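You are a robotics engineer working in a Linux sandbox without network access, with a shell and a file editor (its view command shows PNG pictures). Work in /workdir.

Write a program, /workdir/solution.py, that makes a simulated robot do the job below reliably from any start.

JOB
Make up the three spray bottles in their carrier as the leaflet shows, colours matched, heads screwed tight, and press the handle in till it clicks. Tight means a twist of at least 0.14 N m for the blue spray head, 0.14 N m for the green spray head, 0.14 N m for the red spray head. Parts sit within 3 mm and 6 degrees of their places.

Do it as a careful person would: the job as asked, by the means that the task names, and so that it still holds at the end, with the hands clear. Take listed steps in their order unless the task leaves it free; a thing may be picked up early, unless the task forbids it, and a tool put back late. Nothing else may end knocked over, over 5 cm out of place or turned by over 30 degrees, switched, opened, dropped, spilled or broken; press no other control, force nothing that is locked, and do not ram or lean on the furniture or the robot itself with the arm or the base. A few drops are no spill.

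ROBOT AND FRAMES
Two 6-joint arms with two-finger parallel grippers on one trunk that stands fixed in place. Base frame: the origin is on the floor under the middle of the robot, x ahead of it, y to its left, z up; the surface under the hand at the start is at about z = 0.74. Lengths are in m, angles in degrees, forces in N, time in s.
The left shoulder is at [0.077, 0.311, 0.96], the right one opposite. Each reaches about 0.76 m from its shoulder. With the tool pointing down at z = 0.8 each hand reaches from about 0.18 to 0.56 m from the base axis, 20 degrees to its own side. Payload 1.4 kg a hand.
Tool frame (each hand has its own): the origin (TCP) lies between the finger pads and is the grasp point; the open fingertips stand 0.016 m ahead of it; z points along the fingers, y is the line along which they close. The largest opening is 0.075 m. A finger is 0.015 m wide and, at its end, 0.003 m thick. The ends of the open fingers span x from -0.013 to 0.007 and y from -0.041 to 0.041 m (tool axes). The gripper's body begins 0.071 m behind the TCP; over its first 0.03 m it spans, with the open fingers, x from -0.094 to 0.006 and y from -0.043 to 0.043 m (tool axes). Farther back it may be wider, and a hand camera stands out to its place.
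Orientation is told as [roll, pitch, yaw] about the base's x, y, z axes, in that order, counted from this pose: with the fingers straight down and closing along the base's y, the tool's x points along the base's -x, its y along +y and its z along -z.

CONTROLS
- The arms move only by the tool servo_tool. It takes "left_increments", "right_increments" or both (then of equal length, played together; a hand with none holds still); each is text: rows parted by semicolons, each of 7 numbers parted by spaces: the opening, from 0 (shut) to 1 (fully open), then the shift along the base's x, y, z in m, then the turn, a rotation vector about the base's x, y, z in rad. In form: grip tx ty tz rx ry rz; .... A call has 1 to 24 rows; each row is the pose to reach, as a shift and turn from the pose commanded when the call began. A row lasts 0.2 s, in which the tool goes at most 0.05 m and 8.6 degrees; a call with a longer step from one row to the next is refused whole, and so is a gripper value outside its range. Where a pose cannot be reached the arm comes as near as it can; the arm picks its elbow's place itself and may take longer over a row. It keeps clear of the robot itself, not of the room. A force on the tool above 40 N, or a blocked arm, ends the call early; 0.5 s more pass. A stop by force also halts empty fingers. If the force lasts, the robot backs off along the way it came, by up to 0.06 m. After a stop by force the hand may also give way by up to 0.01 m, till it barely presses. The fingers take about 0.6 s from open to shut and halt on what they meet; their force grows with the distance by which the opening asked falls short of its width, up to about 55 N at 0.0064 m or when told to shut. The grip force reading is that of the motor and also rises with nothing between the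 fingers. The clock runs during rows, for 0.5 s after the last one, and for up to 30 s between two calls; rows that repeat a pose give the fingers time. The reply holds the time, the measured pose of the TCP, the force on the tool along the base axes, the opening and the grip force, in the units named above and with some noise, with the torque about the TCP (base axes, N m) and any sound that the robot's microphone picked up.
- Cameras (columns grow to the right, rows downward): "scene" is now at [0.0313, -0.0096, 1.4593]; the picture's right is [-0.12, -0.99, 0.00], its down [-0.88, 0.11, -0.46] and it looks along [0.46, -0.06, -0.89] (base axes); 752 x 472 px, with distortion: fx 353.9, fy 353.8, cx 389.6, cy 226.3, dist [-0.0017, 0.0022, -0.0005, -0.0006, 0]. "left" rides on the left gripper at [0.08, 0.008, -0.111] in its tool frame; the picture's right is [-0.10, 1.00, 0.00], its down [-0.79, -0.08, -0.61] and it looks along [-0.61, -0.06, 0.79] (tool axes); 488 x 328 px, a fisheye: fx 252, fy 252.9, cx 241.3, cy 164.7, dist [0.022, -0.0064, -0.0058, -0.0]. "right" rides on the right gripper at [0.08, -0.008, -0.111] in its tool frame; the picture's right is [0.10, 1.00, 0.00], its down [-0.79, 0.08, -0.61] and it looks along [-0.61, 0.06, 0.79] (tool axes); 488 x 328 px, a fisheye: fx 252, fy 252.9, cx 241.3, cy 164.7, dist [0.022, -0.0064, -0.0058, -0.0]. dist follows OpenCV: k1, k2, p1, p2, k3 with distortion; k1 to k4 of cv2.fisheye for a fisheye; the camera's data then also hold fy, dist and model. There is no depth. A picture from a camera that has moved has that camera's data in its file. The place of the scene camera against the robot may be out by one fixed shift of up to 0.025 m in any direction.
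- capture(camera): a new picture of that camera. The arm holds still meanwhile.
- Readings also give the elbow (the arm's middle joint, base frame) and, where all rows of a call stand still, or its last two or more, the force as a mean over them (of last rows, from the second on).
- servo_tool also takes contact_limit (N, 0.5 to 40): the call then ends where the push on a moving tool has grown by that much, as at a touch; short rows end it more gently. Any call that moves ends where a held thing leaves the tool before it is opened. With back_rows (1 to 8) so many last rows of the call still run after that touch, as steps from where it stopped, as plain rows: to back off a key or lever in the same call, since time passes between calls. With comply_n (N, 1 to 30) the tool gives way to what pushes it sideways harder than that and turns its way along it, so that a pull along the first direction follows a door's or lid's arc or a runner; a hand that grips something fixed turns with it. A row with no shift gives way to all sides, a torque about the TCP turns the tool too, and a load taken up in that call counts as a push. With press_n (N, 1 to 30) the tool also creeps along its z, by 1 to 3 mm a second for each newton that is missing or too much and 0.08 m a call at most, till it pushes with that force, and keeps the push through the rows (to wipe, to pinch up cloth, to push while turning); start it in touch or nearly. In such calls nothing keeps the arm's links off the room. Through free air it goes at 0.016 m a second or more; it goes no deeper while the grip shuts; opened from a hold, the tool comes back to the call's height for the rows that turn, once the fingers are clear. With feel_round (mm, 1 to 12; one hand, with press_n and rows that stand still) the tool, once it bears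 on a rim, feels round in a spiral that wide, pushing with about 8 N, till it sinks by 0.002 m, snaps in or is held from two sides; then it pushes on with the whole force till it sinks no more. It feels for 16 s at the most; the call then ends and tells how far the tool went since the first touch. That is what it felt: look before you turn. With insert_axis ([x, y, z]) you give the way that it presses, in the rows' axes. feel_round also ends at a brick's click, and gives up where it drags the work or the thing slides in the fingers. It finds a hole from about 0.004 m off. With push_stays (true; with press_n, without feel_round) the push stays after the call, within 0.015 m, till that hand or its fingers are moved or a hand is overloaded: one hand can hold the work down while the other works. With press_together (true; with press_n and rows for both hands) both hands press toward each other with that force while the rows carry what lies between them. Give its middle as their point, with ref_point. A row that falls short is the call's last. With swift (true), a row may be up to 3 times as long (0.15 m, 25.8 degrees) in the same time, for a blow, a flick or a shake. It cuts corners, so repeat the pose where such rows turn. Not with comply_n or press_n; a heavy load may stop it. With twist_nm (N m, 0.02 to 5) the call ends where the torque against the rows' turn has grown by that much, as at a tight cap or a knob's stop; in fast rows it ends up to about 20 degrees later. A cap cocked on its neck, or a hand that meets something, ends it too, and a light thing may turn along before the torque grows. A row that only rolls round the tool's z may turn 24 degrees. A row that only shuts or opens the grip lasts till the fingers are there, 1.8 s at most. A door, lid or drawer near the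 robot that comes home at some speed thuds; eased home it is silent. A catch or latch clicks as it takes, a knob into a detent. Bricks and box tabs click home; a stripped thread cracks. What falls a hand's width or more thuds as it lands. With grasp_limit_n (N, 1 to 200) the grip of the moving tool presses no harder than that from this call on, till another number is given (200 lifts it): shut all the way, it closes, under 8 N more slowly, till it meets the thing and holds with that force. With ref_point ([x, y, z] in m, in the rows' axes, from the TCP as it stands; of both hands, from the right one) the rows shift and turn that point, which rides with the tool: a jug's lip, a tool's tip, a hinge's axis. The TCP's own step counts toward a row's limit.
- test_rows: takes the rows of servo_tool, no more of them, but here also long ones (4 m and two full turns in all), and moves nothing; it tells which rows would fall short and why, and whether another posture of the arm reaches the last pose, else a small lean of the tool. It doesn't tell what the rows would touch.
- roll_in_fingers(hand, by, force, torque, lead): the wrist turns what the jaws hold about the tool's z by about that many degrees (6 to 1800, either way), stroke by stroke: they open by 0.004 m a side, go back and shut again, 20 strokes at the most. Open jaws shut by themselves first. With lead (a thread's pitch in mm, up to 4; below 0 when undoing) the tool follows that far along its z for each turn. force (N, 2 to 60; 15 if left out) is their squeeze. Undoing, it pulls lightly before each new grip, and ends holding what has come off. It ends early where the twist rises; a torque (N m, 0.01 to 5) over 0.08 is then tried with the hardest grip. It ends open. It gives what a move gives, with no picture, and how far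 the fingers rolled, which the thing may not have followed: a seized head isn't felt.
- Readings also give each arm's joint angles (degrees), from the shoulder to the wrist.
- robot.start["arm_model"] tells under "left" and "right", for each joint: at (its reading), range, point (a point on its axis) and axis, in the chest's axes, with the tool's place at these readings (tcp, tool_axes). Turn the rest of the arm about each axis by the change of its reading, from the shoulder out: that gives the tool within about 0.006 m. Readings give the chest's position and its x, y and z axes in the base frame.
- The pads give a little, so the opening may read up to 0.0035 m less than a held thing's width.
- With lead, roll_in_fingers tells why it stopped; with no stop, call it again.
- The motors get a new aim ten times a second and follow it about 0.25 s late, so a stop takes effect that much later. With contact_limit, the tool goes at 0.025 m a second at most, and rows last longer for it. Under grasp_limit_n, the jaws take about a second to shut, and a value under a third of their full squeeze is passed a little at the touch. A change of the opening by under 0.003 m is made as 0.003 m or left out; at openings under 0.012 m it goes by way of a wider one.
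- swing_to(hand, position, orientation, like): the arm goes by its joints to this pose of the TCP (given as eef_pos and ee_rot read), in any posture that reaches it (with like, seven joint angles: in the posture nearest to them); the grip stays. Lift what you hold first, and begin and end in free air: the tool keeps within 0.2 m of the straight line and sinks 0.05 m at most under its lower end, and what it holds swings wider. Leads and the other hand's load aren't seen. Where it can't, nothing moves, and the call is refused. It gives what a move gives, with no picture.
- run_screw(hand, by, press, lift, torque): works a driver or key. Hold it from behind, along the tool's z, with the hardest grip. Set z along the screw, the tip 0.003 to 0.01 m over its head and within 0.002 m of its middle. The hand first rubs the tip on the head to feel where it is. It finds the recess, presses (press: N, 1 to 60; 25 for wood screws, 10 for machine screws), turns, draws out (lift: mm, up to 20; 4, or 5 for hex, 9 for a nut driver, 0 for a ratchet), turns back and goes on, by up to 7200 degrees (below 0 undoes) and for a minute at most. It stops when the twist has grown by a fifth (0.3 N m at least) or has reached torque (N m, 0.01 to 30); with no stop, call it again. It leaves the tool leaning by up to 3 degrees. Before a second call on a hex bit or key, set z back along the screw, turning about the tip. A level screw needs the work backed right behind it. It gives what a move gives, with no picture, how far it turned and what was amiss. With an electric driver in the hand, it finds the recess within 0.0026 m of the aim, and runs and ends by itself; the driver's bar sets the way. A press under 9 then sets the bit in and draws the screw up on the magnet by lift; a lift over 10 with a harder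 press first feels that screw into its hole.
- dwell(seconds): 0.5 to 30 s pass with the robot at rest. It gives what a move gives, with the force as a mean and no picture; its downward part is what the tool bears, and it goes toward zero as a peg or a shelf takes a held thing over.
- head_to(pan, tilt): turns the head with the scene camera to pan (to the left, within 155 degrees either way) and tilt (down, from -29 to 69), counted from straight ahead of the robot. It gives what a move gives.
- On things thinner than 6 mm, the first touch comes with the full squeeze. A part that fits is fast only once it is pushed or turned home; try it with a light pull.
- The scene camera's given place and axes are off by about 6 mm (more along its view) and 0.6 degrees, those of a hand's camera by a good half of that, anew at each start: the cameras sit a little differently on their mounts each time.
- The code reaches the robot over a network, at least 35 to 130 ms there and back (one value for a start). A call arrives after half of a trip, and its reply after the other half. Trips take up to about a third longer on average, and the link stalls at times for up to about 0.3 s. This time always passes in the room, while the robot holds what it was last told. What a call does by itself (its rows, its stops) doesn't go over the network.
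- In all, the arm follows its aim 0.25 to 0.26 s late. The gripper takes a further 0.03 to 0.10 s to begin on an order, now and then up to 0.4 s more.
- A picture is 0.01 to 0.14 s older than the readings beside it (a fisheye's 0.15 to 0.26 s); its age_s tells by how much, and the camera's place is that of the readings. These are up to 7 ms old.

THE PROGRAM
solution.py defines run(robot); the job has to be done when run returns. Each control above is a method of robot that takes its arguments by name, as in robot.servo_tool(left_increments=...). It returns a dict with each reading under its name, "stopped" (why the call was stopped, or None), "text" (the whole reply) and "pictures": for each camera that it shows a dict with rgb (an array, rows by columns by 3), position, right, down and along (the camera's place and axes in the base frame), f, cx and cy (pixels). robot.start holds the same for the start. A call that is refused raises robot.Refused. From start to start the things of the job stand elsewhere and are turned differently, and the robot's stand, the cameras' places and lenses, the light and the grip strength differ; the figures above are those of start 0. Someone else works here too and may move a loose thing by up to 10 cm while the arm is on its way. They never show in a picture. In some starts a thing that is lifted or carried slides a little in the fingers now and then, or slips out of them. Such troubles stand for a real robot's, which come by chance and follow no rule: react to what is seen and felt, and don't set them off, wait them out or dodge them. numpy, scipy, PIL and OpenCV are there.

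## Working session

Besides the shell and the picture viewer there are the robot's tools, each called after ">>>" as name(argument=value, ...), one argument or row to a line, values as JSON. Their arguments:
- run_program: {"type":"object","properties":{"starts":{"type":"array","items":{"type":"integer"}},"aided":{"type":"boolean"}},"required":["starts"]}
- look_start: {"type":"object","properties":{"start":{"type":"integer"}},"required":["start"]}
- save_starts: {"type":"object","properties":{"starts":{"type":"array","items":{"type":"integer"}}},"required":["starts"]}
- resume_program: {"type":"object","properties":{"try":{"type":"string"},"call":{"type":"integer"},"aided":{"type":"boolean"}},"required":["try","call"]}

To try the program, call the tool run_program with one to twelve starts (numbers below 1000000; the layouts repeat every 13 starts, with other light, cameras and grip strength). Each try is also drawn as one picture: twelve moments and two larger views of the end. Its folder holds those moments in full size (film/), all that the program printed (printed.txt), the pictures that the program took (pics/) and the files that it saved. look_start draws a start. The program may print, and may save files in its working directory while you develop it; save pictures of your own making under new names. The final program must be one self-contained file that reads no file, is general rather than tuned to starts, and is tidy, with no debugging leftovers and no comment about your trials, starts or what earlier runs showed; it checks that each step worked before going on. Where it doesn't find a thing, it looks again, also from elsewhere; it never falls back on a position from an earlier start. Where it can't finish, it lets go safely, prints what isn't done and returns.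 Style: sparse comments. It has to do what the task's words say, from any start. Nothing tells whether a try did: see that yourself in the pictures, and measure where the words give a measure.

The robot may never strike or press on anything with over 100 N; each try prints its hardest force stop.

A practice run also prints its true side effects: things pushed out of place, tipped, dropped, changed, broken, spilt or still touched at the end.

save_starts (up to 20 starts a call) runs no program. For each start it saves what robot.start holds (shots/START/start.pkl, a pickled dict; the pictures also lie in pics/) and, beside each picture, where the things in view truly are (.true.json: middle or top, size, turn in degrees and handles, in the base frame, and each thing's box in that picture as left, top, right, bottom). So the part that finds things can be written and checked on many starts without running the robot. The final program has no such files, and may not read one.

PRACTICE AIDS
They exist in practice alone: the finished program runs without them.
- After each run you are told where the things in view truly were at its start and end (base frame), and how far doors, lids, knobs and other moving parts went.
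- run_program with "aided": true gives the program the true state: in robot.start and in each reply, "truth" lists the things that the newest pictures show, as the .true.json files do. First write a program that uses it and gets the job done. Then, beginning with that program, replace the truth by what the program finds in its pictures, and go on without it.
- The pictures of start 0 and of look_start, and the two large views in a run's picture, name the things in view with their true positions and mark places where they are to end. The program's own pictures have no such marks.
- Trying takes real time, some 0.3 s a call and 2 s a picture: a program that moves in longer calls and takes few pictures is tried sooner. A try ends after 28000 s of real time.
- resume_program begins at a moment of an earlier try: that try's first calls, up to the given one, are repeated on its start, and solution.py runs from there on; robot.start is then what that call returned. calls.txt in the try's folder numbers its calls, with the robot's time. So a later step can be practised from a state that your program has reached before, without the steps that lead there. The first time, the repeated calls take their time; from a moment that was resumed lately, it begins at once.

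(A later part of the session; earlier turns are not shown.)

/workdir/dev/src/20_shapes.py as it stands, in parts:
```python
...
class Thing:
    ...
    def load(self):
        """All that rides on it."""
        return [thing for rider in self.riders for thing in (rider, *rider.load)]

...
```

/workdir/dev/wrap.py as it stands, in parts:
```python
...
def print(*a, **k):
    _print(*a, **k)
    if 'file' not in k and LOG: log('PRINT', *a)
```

View /workdir/v/a.png

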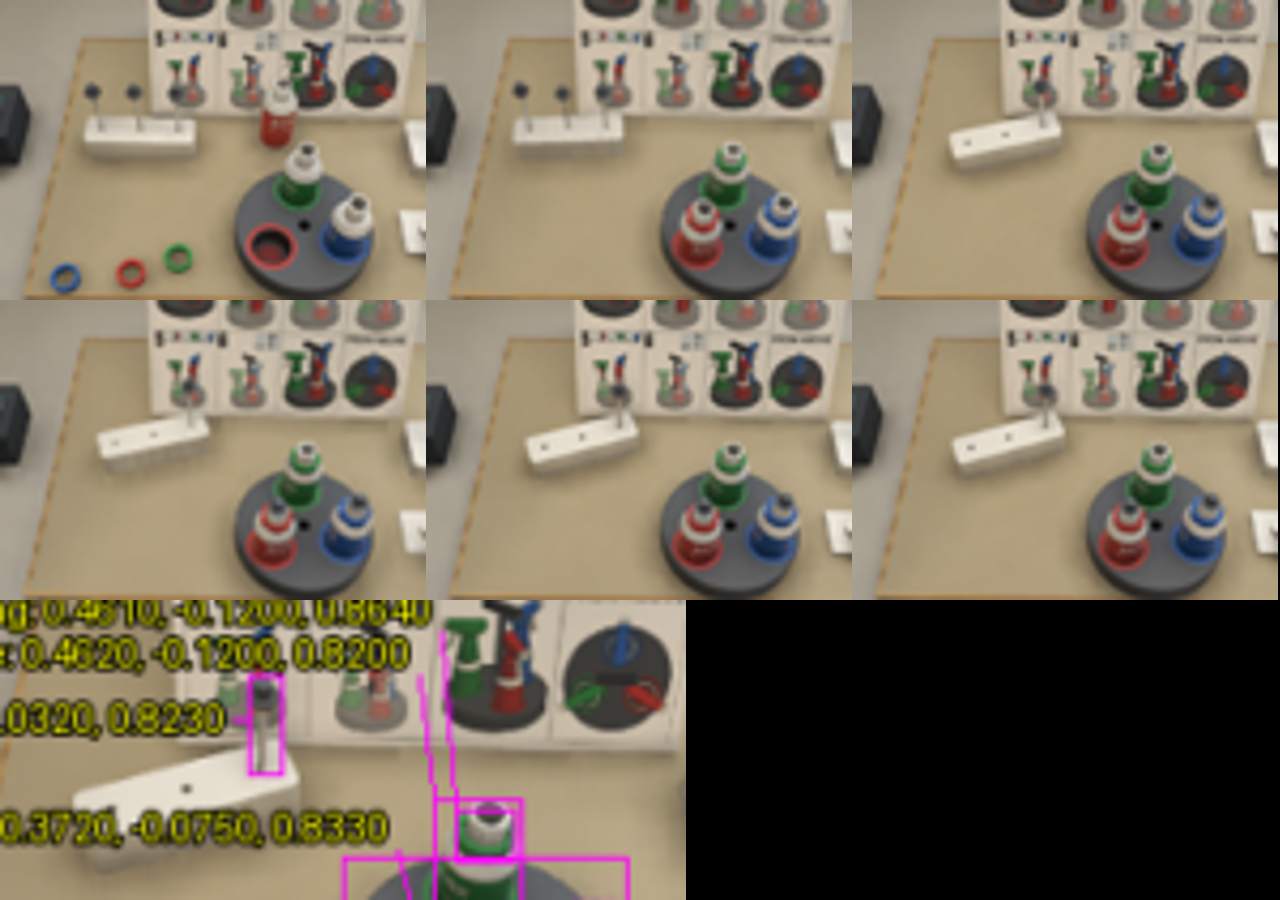

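```bash
cd /workdir; cat dev/src/40_vision.py
```

```text
# ---------------------------------------------------------------- vision

LIGHT, YELLOW = 3, 4
CHANNELS = np.array([[1, -.5, -.5], [-.5, 1, -.5], [-.5, -.5, 1], [.3, .4, .3], [.7, .3, -1]], np.float32)
HAND_VIEW_NOISE, OTHER_VIEW_NOISE, SCENE_VIEW_NOISE = spread(.5, .12), spread(1.8, .25), spread(2.5, .3)


def contrast(inside, outside):
    """The channel that tells two shades apart, and its sign (0 if it may go either way)."""
    if inside in COLOURS or outside in COLOURS:
        return (inside, 1) if inside in COLOURS else (outside, -1)
    if min(inside, outside) <= GREY:
        return LIGHT, -1 if inside < outside else 1
    if BEIGE in (inside, outside):
        return YELLOW, 1 if inside == BEIGE else -1
    return LIGHT, 0


CONTRAST = np.array([[contrast(a, b) for b in range(8)] for a in range(8)])


class View:
    """A picture, the pose of its camera, and what of the robot stands in it."""

    def __init__(self, picture, pose, noise, balls):
        self.picture, self.pose, self.noise = picture, pose, noise
        self.rgb = np.ascontiguousarray(picture['rgb'])
        self.height, self.width = self.rgb.shape[:2]
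        self.focal = np.array([picture['f'], picture.get('fy', picture['f'])])
        self.middle = np.array([picture['cx'], picture['cy']])
        self.fisheye = picture.get('model') == 'fisheye'
        self.dist = np.array(picture.get('dist', np.zeros(5)), float)
        self.level = max(40.0, np.percentile(self.rgb[::8, ::8, 1], 80))
        self.soft = self.soft_masks()
        self.robot = np.full((self.height, self.width), 9, np.float32)
        local = apply(inv(pose), balls[:, :3])
        depth = norm(local)
        pixels = self.project(local)
        for i in np.argsort(-depth):
            if local[i, 2] > balls[i, 3] * .8 and depth[i] > .045 and abs(pixels[i]).max() < 3000:
                radius = self.focal[0] * (balls[i, 3] + .002) / (depth[i] if self.fisheye else local[i, 2])
                cv2.circle(self.robot, tuple(map(int, pixels[i].round())), int(radius * 1.1 + 1), float(depth[i]), -1)

    def soft_masks(self):
        """Per channel, a picture in which a clear step of that channel is one of 100."""
        image = cv2.GaussianBlur(self.rgb.astype(np.float32), (0, 0), .6)
        bright = image[::6, ::6].reshape(-1, 3)
        bright = bright[(bright.min(1) > .6 * bright.max(1)) & (bright[:, 1] > .6 * self.level)]
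        if len(bright) > 50:
            image *= (np.median(bright / bright[:, 1:2], 0) / [1.04, 1, .93]) ** -.7
        r, g, b = cv2.split(image + .06 * self.level)
        masks = [np.clip(((r - g - abs(g - b)) / r - .17) / .17, 0, 1), np.clip(((g - np.maximum(r, b)) / g - .08) / .13, 0, 1),
                 np.clip(((b - np.maximum(r, g)) / b - .11) / .15, 0, 1), np.log((r + g + b) / 3 / self.level) / .35,
                 np.clip((r - b) / r, -.05, .32) / .1]
        return (np.stack(masks) * 100).astype(np.int16)

    def project(self, local):
        k = self.dist
        if self.fisheye:
            radius = np.hypot(local[:, 0], local[:, 1]) + 1e-12
            angle = np.arctan2(radius, local[:, 2])
            s = np.minimum(angle, 1.3) ** 2
            flat = local[:, :2] * (angle * (1 + s * (k[0] + s * (k[1] + s * (k[2] + s * k[3])))) / radius)[:, None]
        else:
            flat = local[:, :2] / np.maximum(local[:, 2:], 1e-3)
            s = np.minimum((flat * flat).sum(1), 3)[:, None]
            flat = flat * (1 + s * (k[0] + s * (k[1] + s * k[4])) + 2 * (flat @ k[[3, 2]])[:, None]) + s * k[[3, 2]]
        return flat * self.focal + self.middle

    def pixels(self, points):
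        return self.project(apply(inv(self.pose), points))

    def ray(self, pixel):
        flat = (pixel - self.middle) / self.focal
        for _ in range(4):
            angle = norm(flat) + 1e-12
            local = np.r_[flat * math.sin(angle) / angle, math.cos(angle)] if self.fisheye else np.r_[flat, 1]
            flat = flat + (pixel - self.project(local[None])[0]) / self.focal
        return self.pose[:3, :3] @ unit(local)

    def shows(self, pixels, depth, border=3):
        inside = ((pixels > border) & (pixels < [self.width - border - 1, self.height - border - 1])).all(1)
        u, v = np.where(inside[:, None], pixels, 0).round().astype(int).T
        return inside & (self.robot[v, u] > depth + .004)


def first_hits(eye, rays, scene):
    """Where each ray first meets one of the (shape, pose) pairs, and the shade there."""
    reach, shade = np.full(len(rays), np.inf), np.full(len(rays), UNKNOWN)
    ways = unit(rays)
    for shape, pose in scene:
        to_centre = pose[:3, :3] @ shape.centre + pose[:3, 3] - eye
        near = np.flatnonzero(to_centre @ to_centre - np.maximum(ways @ to_centre, 0) ** 2 < shape.radius ** 2)
        if len(near):
            hit, tone = shape.cast((eye - pose[:3, 3]) @ pose[:3, :3], rays[near] @ pose[:3, :3])
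            shade[near] = np.where(hit < reach[near], tone, shade[near])
            reach[near] = np.minimum(hit, reach[near])
    return reach, shade


class Outline:
    """Samples along the edges that a posed shape should show in a view."""

    def __init__(self, view, shape, pose, others, camera=None):
        camera = view.pose if camera is None else camera
        eye = camera[:3, 3]
        sight = shape.points - (eye - pose[:3, 3]) @ pose[:3, :3]
        on = np.flatnonzero((shape.face_a * sight).sum(1) * (shape.face_b * sight).sum(1) < 0)
        out = np.cross(shape.along[on], unit(sight[on]))
        length = norm(out)
        out = unit(out) * np.sign((out * (shape.face_a[on] + shape.face_b[on])).sum(1))[:, None] @ pose[:3, :3].T
        points, shade = apply(pose, shape.points[on]), shape.edge_shades[on]
        depth = norm(points - eye)
        rays = points + out * .0008 - eye
        reach, behind = first_hits(eye, rays, [(shape, pose)])
        own = np.flatnonzero(((reach - 1) * depth > -.002) & (behind != shade))
        points, out, shade, depth, length = points[own], out[own], shade[own], depth[own], length[own]
        other_reach, other = first_hits(eye, rays[own], others)
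        behind = np.where(other_reach < reach[own], other, behind[own])
        to_camera = inv(camera)
        pixels = view.project(apply(to_camera, points))
        step = (view.project(apply(to_camera, points + out * MM)) - pixels) / MM
        scale = norm(step) + 1e-9
        weight = np.minimum(length * scale / 2, 1.5) * np.where(shade == WHITE, .5, 1)
        leeway = np.where((other <= BLUE) | (other == WHITE), .0025, .008)
        seen = view.shows(pixels, depth) & ((1 - other_reach) * depth < leeway) & (behind != shade)
        self.total = weight.sum() + 1e-9
        self.points, self.out, self.pixels, self.scale = points[seen], out[seen], pixels[seen], scale[seen]
        self.normal, self.weight = step[seen] / self.scale[:, None], weight[seen]
        self.channel, self.sign = CONTRAST[shade[seen], behind[seen]].T
        self.view, self.share = view, self.weight.sum() / self.total
        self.trust = self.share / (.25 + .75 * self.share)

    def match(self, radius=0.0):
        """How well the edges stand in the picture (0 to 1) at the best pixel shift within radius (m)."""
        if len(self.weight) < 6:
            return 0.0, np.zeros(2)
        view, scale = self.view, np.median(self.scale)
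        pitch = max(1.0, radius * scale / 11)
        span = np.arange(-int(radius * scale / pitch), int(radius * scale / pitch) + 1) * pitch
        shifts = np.stack(np.meshgrid(span, span), -1).reshape(-1, 2).round()
        shifts = shifts[norm(shifts) <= radius * scale + 1]
        some = slice(None, None, 1 + len(self.weight) // 90 if radius else 1)
        gap = self.normal[some] * max(1.5, .0015 * scale, pitch * .8)
        offsets = (shifts @ [1, view.width]).astype(int)[:, None] + self.channel[some] * view.width * view.height
        inner, outer = (view.soft.take(((self.pixels[some] + side * gap).round() @ [1, view.width]).astype(int) + offsets,
                                       mode='clip') for side in (-1, 1))
        step = np.where(self.sign[some] == 0, 2 * abs(inner - outer), self.sign[some] * (inner - outer))
        scores = np.clip(step / 100, -.5, 1) @ self.weight[some] / self.weight[some].sum()
        best = np.argmax(scores - .02 * norm(shifts) / (radius * scale + 1))
        return scores[best] * self.trust, shifts[best]

    def search(self, window, offset):
        """Distance (px) along each normal to the edge in the picture, and how clear that edge is (0 to 1)."""
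        span = np.arange(-window - 1, window + 1.01, .5)
        where = ((self.pixels + offset)[:, None] + self.normal[:, None] * span[:, None]).astype(np.float32)
        colours = cv2.remap(self.view.rgb, where, None, cv2.INTER_LINEAR, borderMode=cv2.BORDER_REPLICATE)
        profile = (colours @ CHANNELS[self.channel][:, :, None])[..., 0]
        drop = profile[:, :-2] - profile[:, 2:]
        drop = np.where(self.sign[:, None] == 0, abs(drop), drop * self.sign[:, None]) / self.view.level
        rows = np.arange(len(drop))
        peak = 1 + (drop[:, 1:-1] * (1 - .5 * (span[2:-2] / window) ** 2)).argmax(1)
        height = drop[rows, peak]
        around = np.clip(peak[:, None] + np.arange(-3, 4), 0, drop.shape[1] - 1)
        mass = np.maximum(drop[rows[:, None], around] - .5 * height[:, None], 0) + 1e-9
        distance = (span[1:-1][around] * mass).sum(1) / mass.sum(1)
        return distance + self.normal @ offset, np.clip((height - .012) / .06, 0, 1)


class Guess:
    """A pose with its uncertainty, stated in the axes of an anchor frame."""

    def __init__(self, thing, pose, sigma, anchor=None):
        self.thing, self.start, self.sigma = thing, pose, sigma
        self.anchor = shift(*pose[:3, 3]) if anchor is None else anchor
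        self.pose, self.covariance = pose, np.diag(sigma ** 2)
        self.score = self.agreement = self.support = 0.0

    @property
    def borne_out(self):
        """Whether what shows of the thing, be it little, stands in the pictures."""
        return self.agreement > .3 and self.support > 12

    @property
    def evidence(self):
        return (self.score - .2) * self.support ** .5


def lever(outline, frame):
    out = outline.out @ frame[:3, :3]
    return np.c_[out, np.cross(apply(inv(frame), outline.points), out)] * outline.scale[:, None]


def fit(guesses, views, things, radius=0.0, windows=(5, 4, 3, 2.5, 2, 2), wanted=None):
    """Moves the guesses till their outlines lie on the edges in the views; radius (m) is for a first coarse shift."""
    fixed = [(t.shape, t.pose) for t in things if t.pose is not None and all(t is not g.thing for g in guesses)]
    sigma = np.concatenate([g.sigma for g in guesses] + [np.r_[view.noise, .25] for view in views])
    state = np.zeros(len(sigma))
    pairs = [(i, j) for i, j in product(range(len(guesses)), range(len(views)))
             if wanted is None or wanted(guesses[i].thing, views[j])]

    def outlines():
        for i, j in pairs:
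            first = 6 * len(guesses) + 7 * j
            camera = views[j].pose @ pose_of(state[first:first + 6])
            others = fixed + [(g.thing.shape, g.pose) for g in guesses if g is not guesses[i]]
            outline = Outline(views[j], guesses[i].thing.shape, guesses[i].pose, others, camera)
            if len(outline.weight) > 5:
                yield guesses[i], outline, camera, np.r_[6 * i:6 * i + 6, first:first + 7]

    normal = np.diag(sigma ** -2.0)
    for count, window in enumerate(windows):
        blocks = []
        for guess, outline, camera, index in outlines():
            offset = outline.match(radius)[1] if radius and not count else np.zeros(2)
            distance, clear = outline.search(window, offset)
            frame = guess.pose @ inv(guess.start) @ guess.anchor
            jacobian = np.c_[lever(outline, frame), -lever(outline, camera), np.ones(len(clear))]
            blocks.append((index, jacobian, distance - state[index[-1]], clear * outline.weight, offset.any()))
        step = np.zeros(len(sigma))
        for rounds, tolerance in enumerate((window, window / 2.5, window / 4)):
            normal, gradient = np.diag(sigma ** -2.0), -state / sigma ** 2
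            for index, jacobian, distance, weight, shifted in blocks:
                miss = (distance - jacobian @ step[index]) * (rounds > 0 or not shifted)
                weighted = jacobian.T * (weight / (1 + (miss / tolerance) ** 2) ** 2 / (.35 * window) ** 2)
                normal[np.ix_(index, index)] += weighted @ jacobian
                gradient[index] += weighted @ distance
            step = np.linalg.solve(normal, gradient)
        state += step
        for i, guess in enumerate(guesses):
            guess.pose = guess.anchor @ pose_of(state[6 * i:6 * i + 6]) @ inv(guess.anchor) @ guess.start
    covariance = np.linalg.inv(normal)
    for i, guess in enumerate(guesses):
        guess.covariance = covariance[6 * i:6 * i + 6, 6 * i:6 * i + 6]
        guess.score = guess.agreement = guess.support = 0.0
    for guess, outline, _, _ in outlines():
        score, weight = outline.match()[0], outline.weight.sum()
        guess.support += weight
        guess.score += (score - guess.score) * weight / guess.support
        guess.agreement += (score / outline.trust - guess.agreement) * weight / guess.support
    return guesses


def covered(view, things):
    """A mask of where these things stand in a view."""
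    mask = np.zeros((view.height, view.width), np.uint8)
    for thing in things:
        local = apply(inv(view.pose) @ thing.pose, thing.shape.points)
        local = local[local[:, 2] > .3 * norm(local)]
        if len(local):
            cv2.fillConvexPoly(mask, cv2.convexHull(view.project(local).round().astype(np.int32)), 1)
    return cv2.dilate(mask, np.ones((5, 5), np.uint8)) > 0


def blobs(view, colour, known=()):
    """Middle, radius and area (px) of each patch of a colour, and of what is left of it beside the known things."""
    mask = cv2.morphologyEx((view.soft[colour] > 50).astype(np.uint8), cv2.MORPH_CLOSE, np.ones((3, 3), np.uint8))
    rest, found = mask * ~covered(view, [t for t in known if colour in t.shape.shades]), {}
    for picture in (mask, rest):
        _, _, stats, middles = cv2.connectedComponentsWithStats(picture)
        found.update({tuple(stat): (middle, max(stat[2:4]) / 2, stat[4]) for stat, middle in zip(stats[1:], middles[1:])})
    return [blob for blob in found.values() if blob[2] >= 10]


def on_level(view, pixel, height):
    ray, eye = view.ray(pixel), view.pose[:3, 3]
    return eye + ray * (height - eye[2]) / min(ray[2], -.02)


YAWS = rz(np.arange(0, 360, 15))
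# For each coloured kind: resting poses over the board, and the leeway in them.
RESTS = {'ring': ([np.eye(4)], spread((20, 20, 3), (9, 9, 1))),
         'bottle': ([np.eye(4), *(shift(z=.022) @ YAWS @ ry(90))], spread((20, 20, 4), (1.5, 1.5, 10))),
         'head': ([*(shift(z=.008) @ YAWS), *(shift(z=.019) @ YAWS @ rx(97)), *(shift(z=.019) @ YAWS @ rx(-97))],
                  spread((20, 20, 5), (8, 8, 12)))}
# For each coloured kind: the height of the middle of its coloured patch, and that patch's radius.
PATCHES = {'ring': (.0055, .02), 'bottle': (.048, .036), 'head': (.036, .036)}
# For each kind of rod: the length of its stem, whether that is light, and points in its dark end.
RODS = {'tube': (.112, True, box((0,), (0,), (118, 123, 128, 134)) * MM),
        'handle': (.2, False, box(range(-36, 37, 12), (0,), (210,)) * MM)}


def patches(thing, view, others, allowed):
    """The pixel of each patch that may be a part, and how far off its middle that may be."""
    eye, wanted = view.pose[:3, 3], PATCHES[thing.kind][1]
    for pixel, size, area in blobs(view, thing.colour, others):
        place = on_level(view, pixel, BOARD_TOP + .02)
        metres = norm(place - eye) / view.focal[0]
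        if allowed(place) and 6e-5 < area * metres ** 2 < .02:
            yield pixel, .012 + abs(size * metres - wanted)


def detect(thing, view, things, allowed):
    """Guesses, best first, of where a loose part rests on the board in a view."""
    rests, sigma = RESTS[thing.kind]
    others, found = [t for t in things if t is not thing], []
    scene = [(t.shape, t.pose) for t in others]
    for (pixel, radius), rest in product(patches(thing, view, others, allowed), rests):
        spot = (rest @ shift(z=PATCHES[thing.kind][0]))[:3, 3]
        pose = shift(*(on_level(view, pixel, BOARD_TOP + spot[2]) - spot)) @ rest
        score, offset = Outline(view, thing.shape, pose, scene).match(radius)
        place = on_level(view, pixel + offset, BOARD_TOP + spot[2])
        if score > .15 and allowed(place):
            found.append((score, shift(*(place - spot)) @ rest, shift(*place)))
    found.sort(key=lambda item: -item[0])
    guesses = [fit([Guess(thing, pose, sigma, anchor)], [view], things)[0] for _, pose, anchor in found[:3]]
    return sorted(guesses, key=lambda guess: -guess.score)


def detect_leaning(thing, views, things, allowed):
    """Rough poses of a part that may rest on or against anything, from where the rays to its patch meet in two views."""
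    others, meetings, found = [t for t in things if t is not thing], [], []
    scene, (height, radius) = [(t.shape, t.pose) for t in others], PATCHES[thing.kind]
    eyes = np.array([view.pose[:3, 3] for view in views])
    sights = [[(view.ray(pixel), size / view.focal[0]) for pixel, size, _ in blobs(view, thing.colour, others)] for view in views]
    for pair in product(*sights):
        rays, sizes = map(np.array, zip(*pair))
        depths = np.linalg.lstsq(rays.T * [1, -1], eyes[1] - eyes[0], rcond=None)[0]
        ends = eyes + rays * depths[:, None]
        gap, misfit = norm(ends[0] - ends[1]), abs(sizes * depths / radius - 1).max()
        if gap < .007 + radius / 4 and misfit < .8 and -.02 < ends[0, 2] - BOARD_TOP < .2 and allowed(ends[0]):
            meetings.append((gap / radius + misfit, shift(*ends.mean(0))))
    for _, place in sorted(meetings, key=lambda meeting: meeting[0])[:3]:
        turns = Rotation.from_quat(RANDOM.normal(size=(700, 4))).as_rotvec()
        poses = np.array([place @ pose_of(np.r_[0, 0, 0, vector]) for vector in turns])
        for scatter in (12, 6, 3, 0):
            tried = poses @ shift(z=-height)
            tried = tried[apply(tried, thing.shape.skin)[..., 2].min(1) > BOARD_TOP - .025]
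            scores = [sum(Outline(view, thing.shape, pose, scene).match(min(.02, radius / 2))[0] for view in views) for pose in tried]
            best = tried[np.argsort(scores)[::-1][:6]]
            nudges = [pose_of(np.r_[0, 0, 0, RANDOM.normal(size=3) * scatter * DEG * (i > 1)]) @ rz(180 * i) for i in range(18)]
            poses = (best[:, None] @ shift(z=height) @ np.array(nudges)).reshape(-1, 4, 4)
        found += list(best[:4])
    return found


def streak_gauge(views, place, light, things):
    """A function that rates points (0 to 1) by whether all views show a thin light, or dark, thing there."""
    maps = []
    for view in views:
        step = (.007 if light else .016) * view.focal[0] / norm(place - view.pose[:3, 3])
        tone = view.rgb.min(2) if light else view.rgb.max(2)
        tone = np.log(cv2.GaussianBlur(tone + np.float32(.1 * view.level), (0, 0), .5 + step / 12)) * (1 if light else -1)
        offsets = (step * rz(np.arange(0, 180, 15))[:, :2, 0]).round().astype(int)
        sides = np.min([np.maximum(np.roll(tone, offset, (0, 1)), np.roll(tone, -offset, (0, 1))) for offset in offsets], 0)
        streak = np.clip((tone - sides - (.04 if light else .15)) / (.16 if light else .3), 0, 1)
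        streak = np.where(covered(view, things), np.minimum(streak, .3), streak)
        if not light:
            dark = (view.soft[LIGHT] < -90) & (view.soft[:LIGHT].max(0) < 60) & (view.soft[YELLOW] < 150)
            streak = dark * (.5 + .5 * streak)
        maps.append(cv2.GaussianBlur(streak if view.fisheye else cv2.dilate(streak, None), (0, 0), .5 + step / 8))

    def gauge(points):
        flat, total = points.reshape(-1, 3), 1
        for view, streak in zip(views, maps):
            pixels = view.pixels(flat)
            seen = view.shows(pixels, norm(flat - view.pose[:3, 3]))
            u, v = np.where(seen[:, None], pixels, 0).round().astype(int).T
            total = total * (.08 + np.where(seen, streak[v, u], .3))
        return total.reshape(points.shape[:-1]) ** (1.5 / len(views))

    return gauge


def detect_rod(thing, views, things, place):
    """Rough poses, best first, of a tube or the handle that rests anyhow within 0.2 m of a place."""
    length, light, dark_end = RODS[thing.kind]
    solid = split_floors([t for t in things if t is not thing])[1]
    stem, end = (streak_gauge(views, place, shade, [t for t in solid if t.shape.radius < .3]) for shade in (light, False))
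    seeds = np.r_[place[:2], BOARD_TOP] + RANDOM.uniform([-.2, -.2, -.01], [.2, .2, .12 if len(views) > 1 else .02], (500000, 3))
    seeds = seeds[cheapest(-stem(seeds), 12000)]
    seeds = seeds[clearance(as_balls(seeds[:, None]), solid, .004) > .002][:3000]
    a, b = seeds[RANDOM.integers(len(seeds), size=(2, 150000))]
    pairs = np.flatnonzero((abs(norm(b - a) / length - .6) < .35) & (abs(unit(b - a)[:, 2]) < .9))[:25000]
    middles, ways = (a + b)[pairs] / 2, unit(b - a)[pairs]
    along = np.linspace(.03, .97, 14)[:, None] * length
    scores, found = stem(middles[:, None] + ways[:, None] * (along - length / 2)).mean(1), []
    offset, roll = grid(np.arange(-1.1, .1, .04) * length, range(0, 1 if light else 180, 12))
    bones = np.r_[along * [0, 0, 1], dark_end]
    for _ in range(10 if len(pairs) else 0):
        middle, way = middles[scores.argmax()], ways[scores.argmax()]
        scores[(norm(np.cross(middles - middle, way)) < .01) & (abs(ways @ way) > .98)] = 0
        for axis in (way, -way):
            poses = shift(*middle) @ rz(bearing(axis)) @ ry(math.acos(axis[2]) / DEG) @ shift(z=offset) @ rz(roll)
            points = apply(poses, bones)
            total = stem(points[:, :len(along)]).mean(1) + .5 * end(points[:, len(along):]).mean(1)
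            total -= .3 * stem(apply(poses, box((0,), (0,), (-.02, -.01)))).mean(1)
            total[(abs(points[..., 2].min(1) - BOARD_TOP - .01) > .05) | (clearance(as_balls(points), solid, .004) < -.004)] = 0
            found.append((total.max(), poses[total.argmax()]))
    return [pose for score, pose in sorted(found, key=lambda item: -item[0])[:10] if score > .1]


def polish(thing, poses, views, things):
    """Fits rough poses of a part, and then poses scattered round the best ones. Returns the guesses, best first."""
    guesses, middle = [], shift(*thing.shape.centre)
    for _ in range(4):
        guesses += [fit([Guess(thing, pose, spread(15, 10), pose @ middle)], views, things, .012, (10, 7, 5, 4, 3, 2, 2))[0]
                    for pose in poses]
        guesses.sort(key=lambda guess: -guess.evidence)
        nudges = [middle @ pose_of(RANDOM.normal(size=6) * spread((4, 4, 12), (6, 6, 25))) @ inv(middle) for _ in range(12)]
        poses = [guess.pose @ nudge for guess, nudge in zip(guesses[:3] * 4, nudges)]
    return guesses


def right_way_round(guess, views, things):
    """Of a guess at a bottle and the same one end for end, the one whose faint white ends show better."""
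    def ends_shown(guess):
        shown = total = 1e-9
        for view in views:
            outline = Outline(view, guess.thing.shape, guess.pose, [(t.shape, t.pose) for t in things if t is not guess.thing])
            weight = outline.weight * (abs(apply(inv(guess.pose), outline.points)[:, 2] - .0513) > .0435)
            if weight.any():
                distance, clear = outline.search(3, np.zeros(2))
                shown += weight @ (np.minimum(1, 3 * clear) * np.exp(-(distance / 1.3) ** 2))
                total += weight.sum()
        return shown / (total + 1)

    twin = Guess(guess.thing, guess.pose @ shift(z=.1026) @ rx(180), spread(4, 4), guess.pose @ shift(z=.0513))
    return max(guess, fit([twin], views, things, .008)[0], key=ends_shown)


def detect_carrier(carrier, view, things):
    """The carrier, found by its three coloured rims."""
    eye, top = view.pose[:3, 3], BOARD_TOP + .04
    rims = []
    for colour in COLOURS:
        places = [(on_level(view, pixel, top), size) for pixel, size, _ in blobs(view, colour)]
        rims.append([place[:2] for place, size in places if .016 < size * norm(place - eye) / view.focal[0] < .07])
    model = np.array([complex(*WELLS[colour][:2, 3]) for colour in COLOURS])
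    found = []
    for a, b in ((0, 1), (1, 2), (2, 0)):
        for first, second in product(rims[a], rims[b]):
            turned = complex(*(second - first)) / (model[b] - model[a])
            if abs(abs(turned) - 1) < .3:
                middle = complex(*(first + second)) / 2 - turned * (model[a] + model[b]) / 2
                scaled = eye + (np.array([middle.real, middle.imag, top]) - eye) / abs(turned) ** .5
                pose = shift(*scaled) @ rz(np.angle(turned, deg=True)) @ shift(z=-.04)
                found.append((Outline(view, CARRIER, pose, []).match(.012)[0], pose))
    found.sort(key=lambda item: -item[0])
    guesses = [fit([Guess(carrier, pose, spread(30, (5, 5, 10)), pose)], [view], things, .012, (9, 7, 5, 4, 3, 2, 2))[0]
               for _, pose in found[:2]]
    return max(guesses, key=lambda guess: guess.score, default=None)


def detect_bench(view, carrier):
    """The bench's frame, found by the outlines of its board and stands."""
    bench, found = Thing('bench', 'fixture', BENCH), []
    for yaw in range(-60, 61, 3):
        pose = shift(*carrier.pose[:2, 3], BOARD_TOP) @ rz(yaw) @ shift(.11)
        score, offset = Outline(view, BENCH, pose, [(CARRIER, carrier.pose)]).match(.11)
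        middle = pose[:3, 3]
        found.append((score, shift(*(on_level(view, view.pixels(middle[None])[0] + offset, BOARD_TOP) - middle)) @ pose))
    found.sort(key=lambda item: -item[0])
    guesses = [fit([Guess(bench, pose, spread((30, 30, 2), (.3, .3, 5)))], [view], [carrier], 0, (12, 10, 8, 6, 4, 3, 2))[0]
               for _, pose in found[:5]]
    return max(guesses, key=lambda guess: guess.score)


def calibrate(sightings, carrier_pose):
    """Fits the arms' errors and the carrier's pose to (arm, readings, view, guess) sightings of the carrier."""
    arms = list({arm: None for arm, *_ in sightings})
    data = [(arm, readings + arm.sag(readings), inv(view.pose) @ guess.pose,
             np.linalg.cholesky(np.linalg.inv(guess.covariance + np.diag(spread(.3, .08) ** 2))).T)
            for arm, readings, view, guess in sightings]

    def adopt(x):
        for i, arm in enumerate(arms):
            arm.errors = x[3 + 15 * i:18 + 15 * i] * Arm.ERRORS
        return carrier_pose @ shift(*x[:2] * .02) @ rz(x[2] * 2)

    def misses(x):
        pose = adopt(x)
        return np.array([root @ twist_of(inv(arm.tool(q + arm.errors[:6]) @ arm.mount @ seen) @ pose)
                         for arm, q, seen, root in data])

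    x = np.zeros(3 + 15 * len(arms))
    for tolerance in (300, 60, 20, 8, 5, 5):
        miss = misses(x)
        weight = (1 / np.hypot(1, norm(miss) / tolerance)).repeat(6)
        jacobian = np.array([(misses(x + step) - miss).ravel() * 1e3 * weight for step in np.eye(len(x)) * 1e-3])
        x -= np.linalg.solve(jacobian @ jacobian.T + np.eye(len(x)), jacobian @ (miss.ravel() * weight) + x)
    return norm(misses(x)), adopt(x)
```

```bash
cd /workdir; cat runs/042_start48/printed.txt; grep -n "=====\|PRINT\|!!\|pick \|close_in" runs/042_start48/log.txt | cut -c1-170 | tail -42; cat dev/fv.py dev/st.py dev/rs.py
```

```text
Trying again: the red bottle is not where it was.
Trying again: the right hand did not get hold of the dip tube 2.
Trying again: the blue head is out of reach.
Left for later: the blue head is out of reach.
Trying again: the right hand did not get hold of the blue head.
Trying again: the blue head is out of reach.
Left for later: the blue head is out of reach.
Trying again: the blue head is out of reach.
Left for later: the blue head is out of reach.
Trying again: the blue head is out of reach.
Left for later: the blue head is out of reach.
Trying again: the blue head is out of reach.
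Stopped: the blue head is out of reach.
Not done: the blue head is not in its place; the handle is not in its place.
795 calls, t 1698, real 1955, cpu 126
788: 749 1583.5  PRINT Left for later: the blue head is out of reach.
790: 750 1590.7  ===== advance blue head blue bottle
801: 755 1600.7  pick (inf,L,0){}
802: 755 1600.7  pick (inf,L,0){}
803: 755 1600.7  pick (inf,L,0){}
804: 755 1600.7  pick (inf,L,0){}
805: 755 1600.7  PRINT Trying again: the blue head is out of reach.
806: 755 1600.7  ===== recover
809: 759 1609.1  ===== advance blue head blue bottle
820: 764 1619.2  pick (inf,L,0){}
821: 764 1619.2  pick (inf,L,0){}
822: 764 1619.2  pick (inf,L,0){}
823: 764 1619.2  pick (inf,L,0){}
824: 764 1619.2  PRINT Left for later: the blue head is out of reach.
826: 765 1626.6  ===== advance blue head blue bottle
837: 770 1636.5  pick (inf,L,0){}
838: 770 1636.5  pick (inf,L,0){}
839: 770 1636.5  pick (inf,L,0){}
840: 770 1636.5  pick (inf,L,0){}
841: 770 1636.5  PRINT Trying again: the blue head is out of reach.
842: 770 1636.5  ===== recover
845: 774 1645.0  ===== advance blue head blue bottle
856: 779 1655.1  pick (inf,L,0){}
857: 779 1655.1  pick (inf,L,0){}
858: 779 1655.1  pick (inf,L,0){}
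859: 779 1655.1  pick (inf,L,0){}
860: 779 1655.1  PRINT Left for later: the blue head is out of reach.
862: 780 1662.3  ===== advance blue head blue bottle
873: 785 1672.2  pick (inf,L,0){}
874: 785 1672.2  pick (inf,L,0){}
875: 785 1672.2  pick (inf,L,0){}
876: 785 1672.2  pick (inf,L,0){}
877: 785 1672.2  PRINT Trying again: the blue head is out of reach.
878: 785 1672.2  ===== recover
881: 789 1680.6  ===== advance blue head blue bottle
892: 794 1690.6  pick (inf,L,0){}
893: 794 1690.6  pick (inf,L,0){}
894: 794 1690.6  pick (inf,L,0){}
895: 794 1690.6  pick (inf,L,0){}
897: 795 1698.0  PRINT Stopped: the blue head is out of reach.
898: 795 1698.0  PRINT Not done: the blue head is not in its place; the handle is not in its place.
899: 795 1698.0  PRINT 795 calls, t 1698, real 1955, cpu 126
from dv import *
import sol
class Run:
    def __init__(s,run):
        s.st,s.L=calls(run);f=open(f'/workdir/runs/{run}/fits.pkl','rb');s.F=[]
        while True:
            try: s.F.append(pickle.load(f))
            except Exception: break
        try: s.base=pickle.load(open(f'/workdir/runs/{run}/ck.pkl','rb'))['n'] if s.st.get('t',1)!=0 else 0
        except Exception: s.base=0
    def picture(s,n):
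        name,k,r=s.L[n-1-s.base];return pic(r['pictures'][k['camera']])
    def truth(s,n): return {t['name'].replace('spray ','').replace('neck ','').replace('bottle carrier','carrier').replace('carrying ',''):t for t in s.L[n-1-s.base][2].get('truth') or []}
    def load(s,f):
        class R: start=pickle.load(open('/workdir/shots/0/start.pkl','rb'))
        global J
        if 'J' not in globals(): J=Job(R)
        by={t.name:t for t in J.things};by['bench']=Thing('bench','fixture',BENCH)
        for t in J.things: t.pose=f['things'].get(t.name)
        for c,t in J.bottles.items(): t.shape=BS[c,t.name in f['tubed']]
        views=[View(s.picture(n),p,no,b) for n,p,no,b in f['views']]
        G=[]
        for n,start,pose,sigma,anchor,score in f['guesses']:
            g=Guess(by[n],start,sigma,anchor);g.pose=pose;g.score=score;G.append(g)
        return G,views,J.known()
    def refit(s,f):
        G,V,T=s.load(f)
        for g in G: g.pose=g.start
        return fit(G,V,T,*f['args'][0],**f['args'][1]),V,T
def overlay(G,V,T,zoom=3,crop=480):
    others=[(t.shape,t.pose) for t in T if all(t is not g.thing for g in G)];out=[]
    for v in V:
        im=draw(v,[(g.thing.shape,g.pose) for g in G],others,zoom);c=v.pixels(apply(G[0].pose,G[0].thing.shape.centre))[0]*zoom
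        c=np.clip(c,crop/2,np.array(im.shape[1::-1])-crop/2)
        out.append(cv2.getRectSubPix(im,(crop,crop),tuple(map(float,c))))
    return out
BS={(c,k):bottle_shape(c,k) for c in COLOURS for k in (False,True)}
if __name__=='__main__':
    R=Run(sys.argv[1]);ims=[];lab=[];zoom=float(os.environ.get('Z',2)) if (os:=__import__('os')) else 2
    for a in sys.argv[2:]:
        n,_,k=a.partition(':');c=[f for f in R.F if f['n']==int(n)]
        f=c[int(k)] if k else max([x for x in c if x['guesses'][0][0]==c[0]['guesses'][0][0]],key=lambda f:f['guesses'][0][5])
        o=overlay(*R.load(f),zoom=zoom,crop=400);ims+=o;lab+=['%s %s %.2f'%(a,f['who'],f['guesses'][0][5])]*len(o)
    montage(ims,min(4,len(ims)),labels=lab)
from fv import *
import re
from why import why, desc
W=open('/workdir/dev/wrap.py').read();exec(W[W.index('def restore('):W.index('def halt(')])
def state(run,n):
    R=Run(run);f=open(f'/workdir/runs/{run}/ck.pkl','rb');ck=None
    while True:
        try: c=pickle.load(f)
        except Exception: break
        if c['n']<=n and ('trouble' not in c or c['n']==n): ck=c
    j=restore(ck,pickle.load(open('/workdir/shots/0/start.pkl','rb')));by={t.name:t for t in j.things}
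    if ck['n']==n: return j,by,R
    for name,k,r in R.L[ck['n']-R.base:n-R.base]:
        if 't' in r:
            for a in j.arms: a.update(r)
    F=[x for x in R.F if x['n']<=n];last=F[-1]
    for k,p in last['things'].items():
        if k in by: by[k].pose=p
    for name in {g[0] for x in F if x['n']==last['n'] for g in x['guesses']}:
        by[name].pose=max((g for x in F if x['n']==last['n'] for g in x['guesses'] if g[0]==name),key=lambda g:g[5])[2]
    return j,by,R
import sys,pickle,json
run,n=sys.argv[1],int(sys.argv[2]);f=open(f'/workdir/runs/{run}/ck.pkl','rb');ck=None
while True:
    try: c=pickle.load(f)
    except Exception: break
    if c['n']<=n and (ck is None or c['n']>ck['n']): ck=c
pickle.dump(ck,open(f'/workdir/dev/resume/{run}_{ck["n"]}.pkl','wb'));print(run,'call',ck['n'],'t',ck['t'],ck['step'])
```

```bash
cd /workdir; grep -h "Trying again\|Left for\|Stopped" runs/03[3-9]*/printed.txt runs/04*/printed.txt | sed 's/dip tube [123]/dip tube/; s/\(red\|green\|blue\) //; s/\(left\|right\) \(arm\|hand\)/\2/; s/row [0-9]*//' | cut -c1-110 | sort | uniq -c | sort -rn | head -30; python - <<'E'
import json
for s in (9,4):
  for t in json.load(open(f'shots/{s}/pics/000_scene.true.json')):
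    if 'head' in t['name'] or 'rack' in t['name'] or 'handle' in t['name']: print(s,{k:v for k,v in t.items() if k!='box'})
E
grep -n "close_in\|pick (\|PRINT\|sight 0" runs/042_start48/log.txt | grep -A12 "blue head\|out of reach" | cut -c1-150 | head -30; cat dev/why.py; sed -n 1,30p dev/u6.py
```

```text
     67 Trying again: the dip tube is not where it was.
     45 Trying again: the head is not seen in its place.
     26 Trying again: the head is out of reach.
     24 Trying again: the handle is not where it was.
     20 Trying again: the ring is out of reach.
     19 Trying again: the dip tube cannot be seen.
     12 Trying again: the head has moved.
     12 Trying again: no hand can turn the head.
     11 Trying again: the hand did not get hold of the dip tube.
     10 Trying again: the arm stopped on its way: right hand out of reach, approached as far as the arm can.
      9 Left for later: the head is out of reach.
      8 Left for later: the dip tube is not where it was.
      6 Trying again: the hand did not get hold of the head.
      6 Trying again: the arm has no free way.
      6 Left for later: the head is not seen in its place.
      5 Trying again: the head was not found.
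      5 Trying again: the dip tube was not found.
      5 Trying again: the bottle is not seen where it should be.
      4 Trying again: there is no place to set the dip tube down.
      4 Trying again: the handle was not found.
      4 Trying again: the hand did not get hold of the bottle.
      4 Trying again: the dip tube has moved.
      4 Left for later: the head was not found.
      4 Left for later: the dip tube was not found.
      3 Trying again: the ring has moved.
      3 Trying again: the handle is out of reach.
      3 Trying again: the hand did not get hold of the handle.
      3 Trying again: the arm stopped on its way: stopped in  (right hand): the held thing left the tool; the commande
      3 Trying again: the arm is held up.
      3 Left for later: the ring is out of reach.
473: 451  919.1  PRINT Trying again: the blue head is out of reach.
486: 460  939.5   sight 0.62/175 at [ 796.6 -266.   764.5] lean 94
489: 460  939.5  pick (inf,L,0){}
490: 460  939.5  pick (inf,L,0){}
491: 460  939.5  pick (inf,L,0){}
492: 460  939.5  pick (inf,L,0){}
493: 460  939.5  PRINT Left for later: the blue head is out of reach.
504: 467  959.6   sight 0.78/312 at [ 699.5 -240.2  787.8] lean 0
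508: 467  959.6  pick (0.67,R,40) w24 t60{}
513: 473  974.5   close_in (R,red head) w24 t60 open 23.9
536: 498 1020.1  close_in (L,red head) w24 t40 open 24.3
545: 510 1048.5  close_in (R,red head) w24 t30 open 23.9
553: 521 1075.4  close_in (L,red head) w24 t50 open 24.7
560: 530 1099.2  close_in (R,red head) w24 t30 open 23.9
567: 540 1124.5  close_in (L,red head) w24 t50 open 24.7
575: 550 1150.5  close_in (R,red head) w33 t15 open 32.7
586: 565 1180.9  close_in (L,red head) w24 t30 open 24.7
602: 585 1219.8  close_in (L,red head) w24 t30 open 24.3
619: 599 1255.3   sight 0.95/340 at [ 581.1 -229.4  761.5] lean 98
--
750: 729 1546.0  PRINT Trying again: the right hand did not get hold of the blue head.
763: 740 1565.5   sight 0.84/274 at [ 807.6 -254.2  760.7] lean 99
765: 740 1565.5  pick (inf,L,0){}
766: 740 1565.5  pick (inf,L,0){}
767: 740 1565.5  pick (inf,L,0){}
768: 740 1565.5  pick (inf,L,0){}
769: 740 1565.5  PRINT Trying again: the blue head is out of reach.
782: 749 1583.5   sight 0.74/189 at [ 808.  -255.5  760.8] lean 99
784: 749 1583.5  pick (inf,L,0){}
785: 749 1583.5  pick (inf,L,0){}
from lay import *
def why(j,t,G=None):
    G=G or GRASPS[t.kind];obs=j.resting(t)
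    print(t.name,t.centre,'yaw',round(bearing(t.pose[:3,0])),'bench',apply(inv(j.bench),t.centre)[0],[round(norm((t.centre-a.base)[:2]),3) for a in j.arms])
    for a in j.arms:
        tools=t.pose@G.poses;tools=np.concatenate([(shift(z=LIFTS[t.kind])@tools)[:,None],tools[:,None]@APPROACH],1)
        q=a.solve(tools);fr=a.freedom(q).min(1);ok=np.flatnonzero(fr>-5)
        if not len(ok): print(' ',a.side,'unreach');continue
        B=a.balls(q[ok],G.opening[ok][:,None])
        gaps=np.array([clearance(B,[o],.02).min(1) for o in obs])
        g=gaps.min(0);best=-99
        for k in np.argsort(-g):
            if fr[ok[k]]>best+1 :
                best=fr[ok[k]];T=tools[ok[k],1];print('  ',a.side,'gap %.1f'%(g[k]*1e3),obs[gaps[:,k].argmin()].name,'free %.0f'%best,desc(G,ok[k]),'z',T[:3,2].round(2),'y',T[:3,1].round(2),q[ok[k],1].round())
                if best>6: break
if __name__=='__main__':
  for s,n in [(0,'green ring'),(1,'green head'),(3,'green ring'),(4,'blue head'),(4,'handle'),(7,'red head'),(9,'blue head'),(10,'blue ring'),(10,'red head')]:
    j=layout(s);t=[t for t in j.things if t.name==n][0]
    for b in j.bottles.values(): b.pose=seat_pose(b,j.carrier)
    if t.kind!='ring':
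        for b in j.tubes+list(j.rings.values()): b.pose=None
    if t.kind=='handle':
        for b in j.heads.values(): b.pose=None
    print(s,end=' ');why(j,t)
from st import *
out=[]
for run in sys.argv[2:]:
    f=open(f'/workdir/runs/{run}/ck.pkl','rb');C=[]
    while True:
        try: C.append(pickle.load(f))
        except Exception: break
    st0=pickle.load(open('/workdir/shots/0/start.pkl','rb'))
    for c in C:
        if c['step']=='advance' and any(a['held'] for a in c['arms']):
            j=restore(c,st0);arm=[a for a in j.arms if a.held][0];t=arm.held
            seat=j.carrier if t.kind in('bottle','handle') else j.bottles[t.colour] if t.kind!='tube' else [b for b in j.bottles.values() if not any(r.kind=='tube' for r in b.riders)][0]
            cost,act,*d=Plan(j,t,*j.entries(t,seat)).onward(arm,inv(arm.hold),arm.grasp,deep=True)
            if cost<np.inf: out.append((run,c,arm.side,act,arm.solve(d[0] if act=='hand over' else d[0][0]@inv(arm.hold))))
pickle.dump(out,open(sys.argv[1],'wb'));print(len(out))Traceback (most recent call last):
  File "<stdin>", line 4, in <module>
TypeError: string indices must be integers, not 'str'
```

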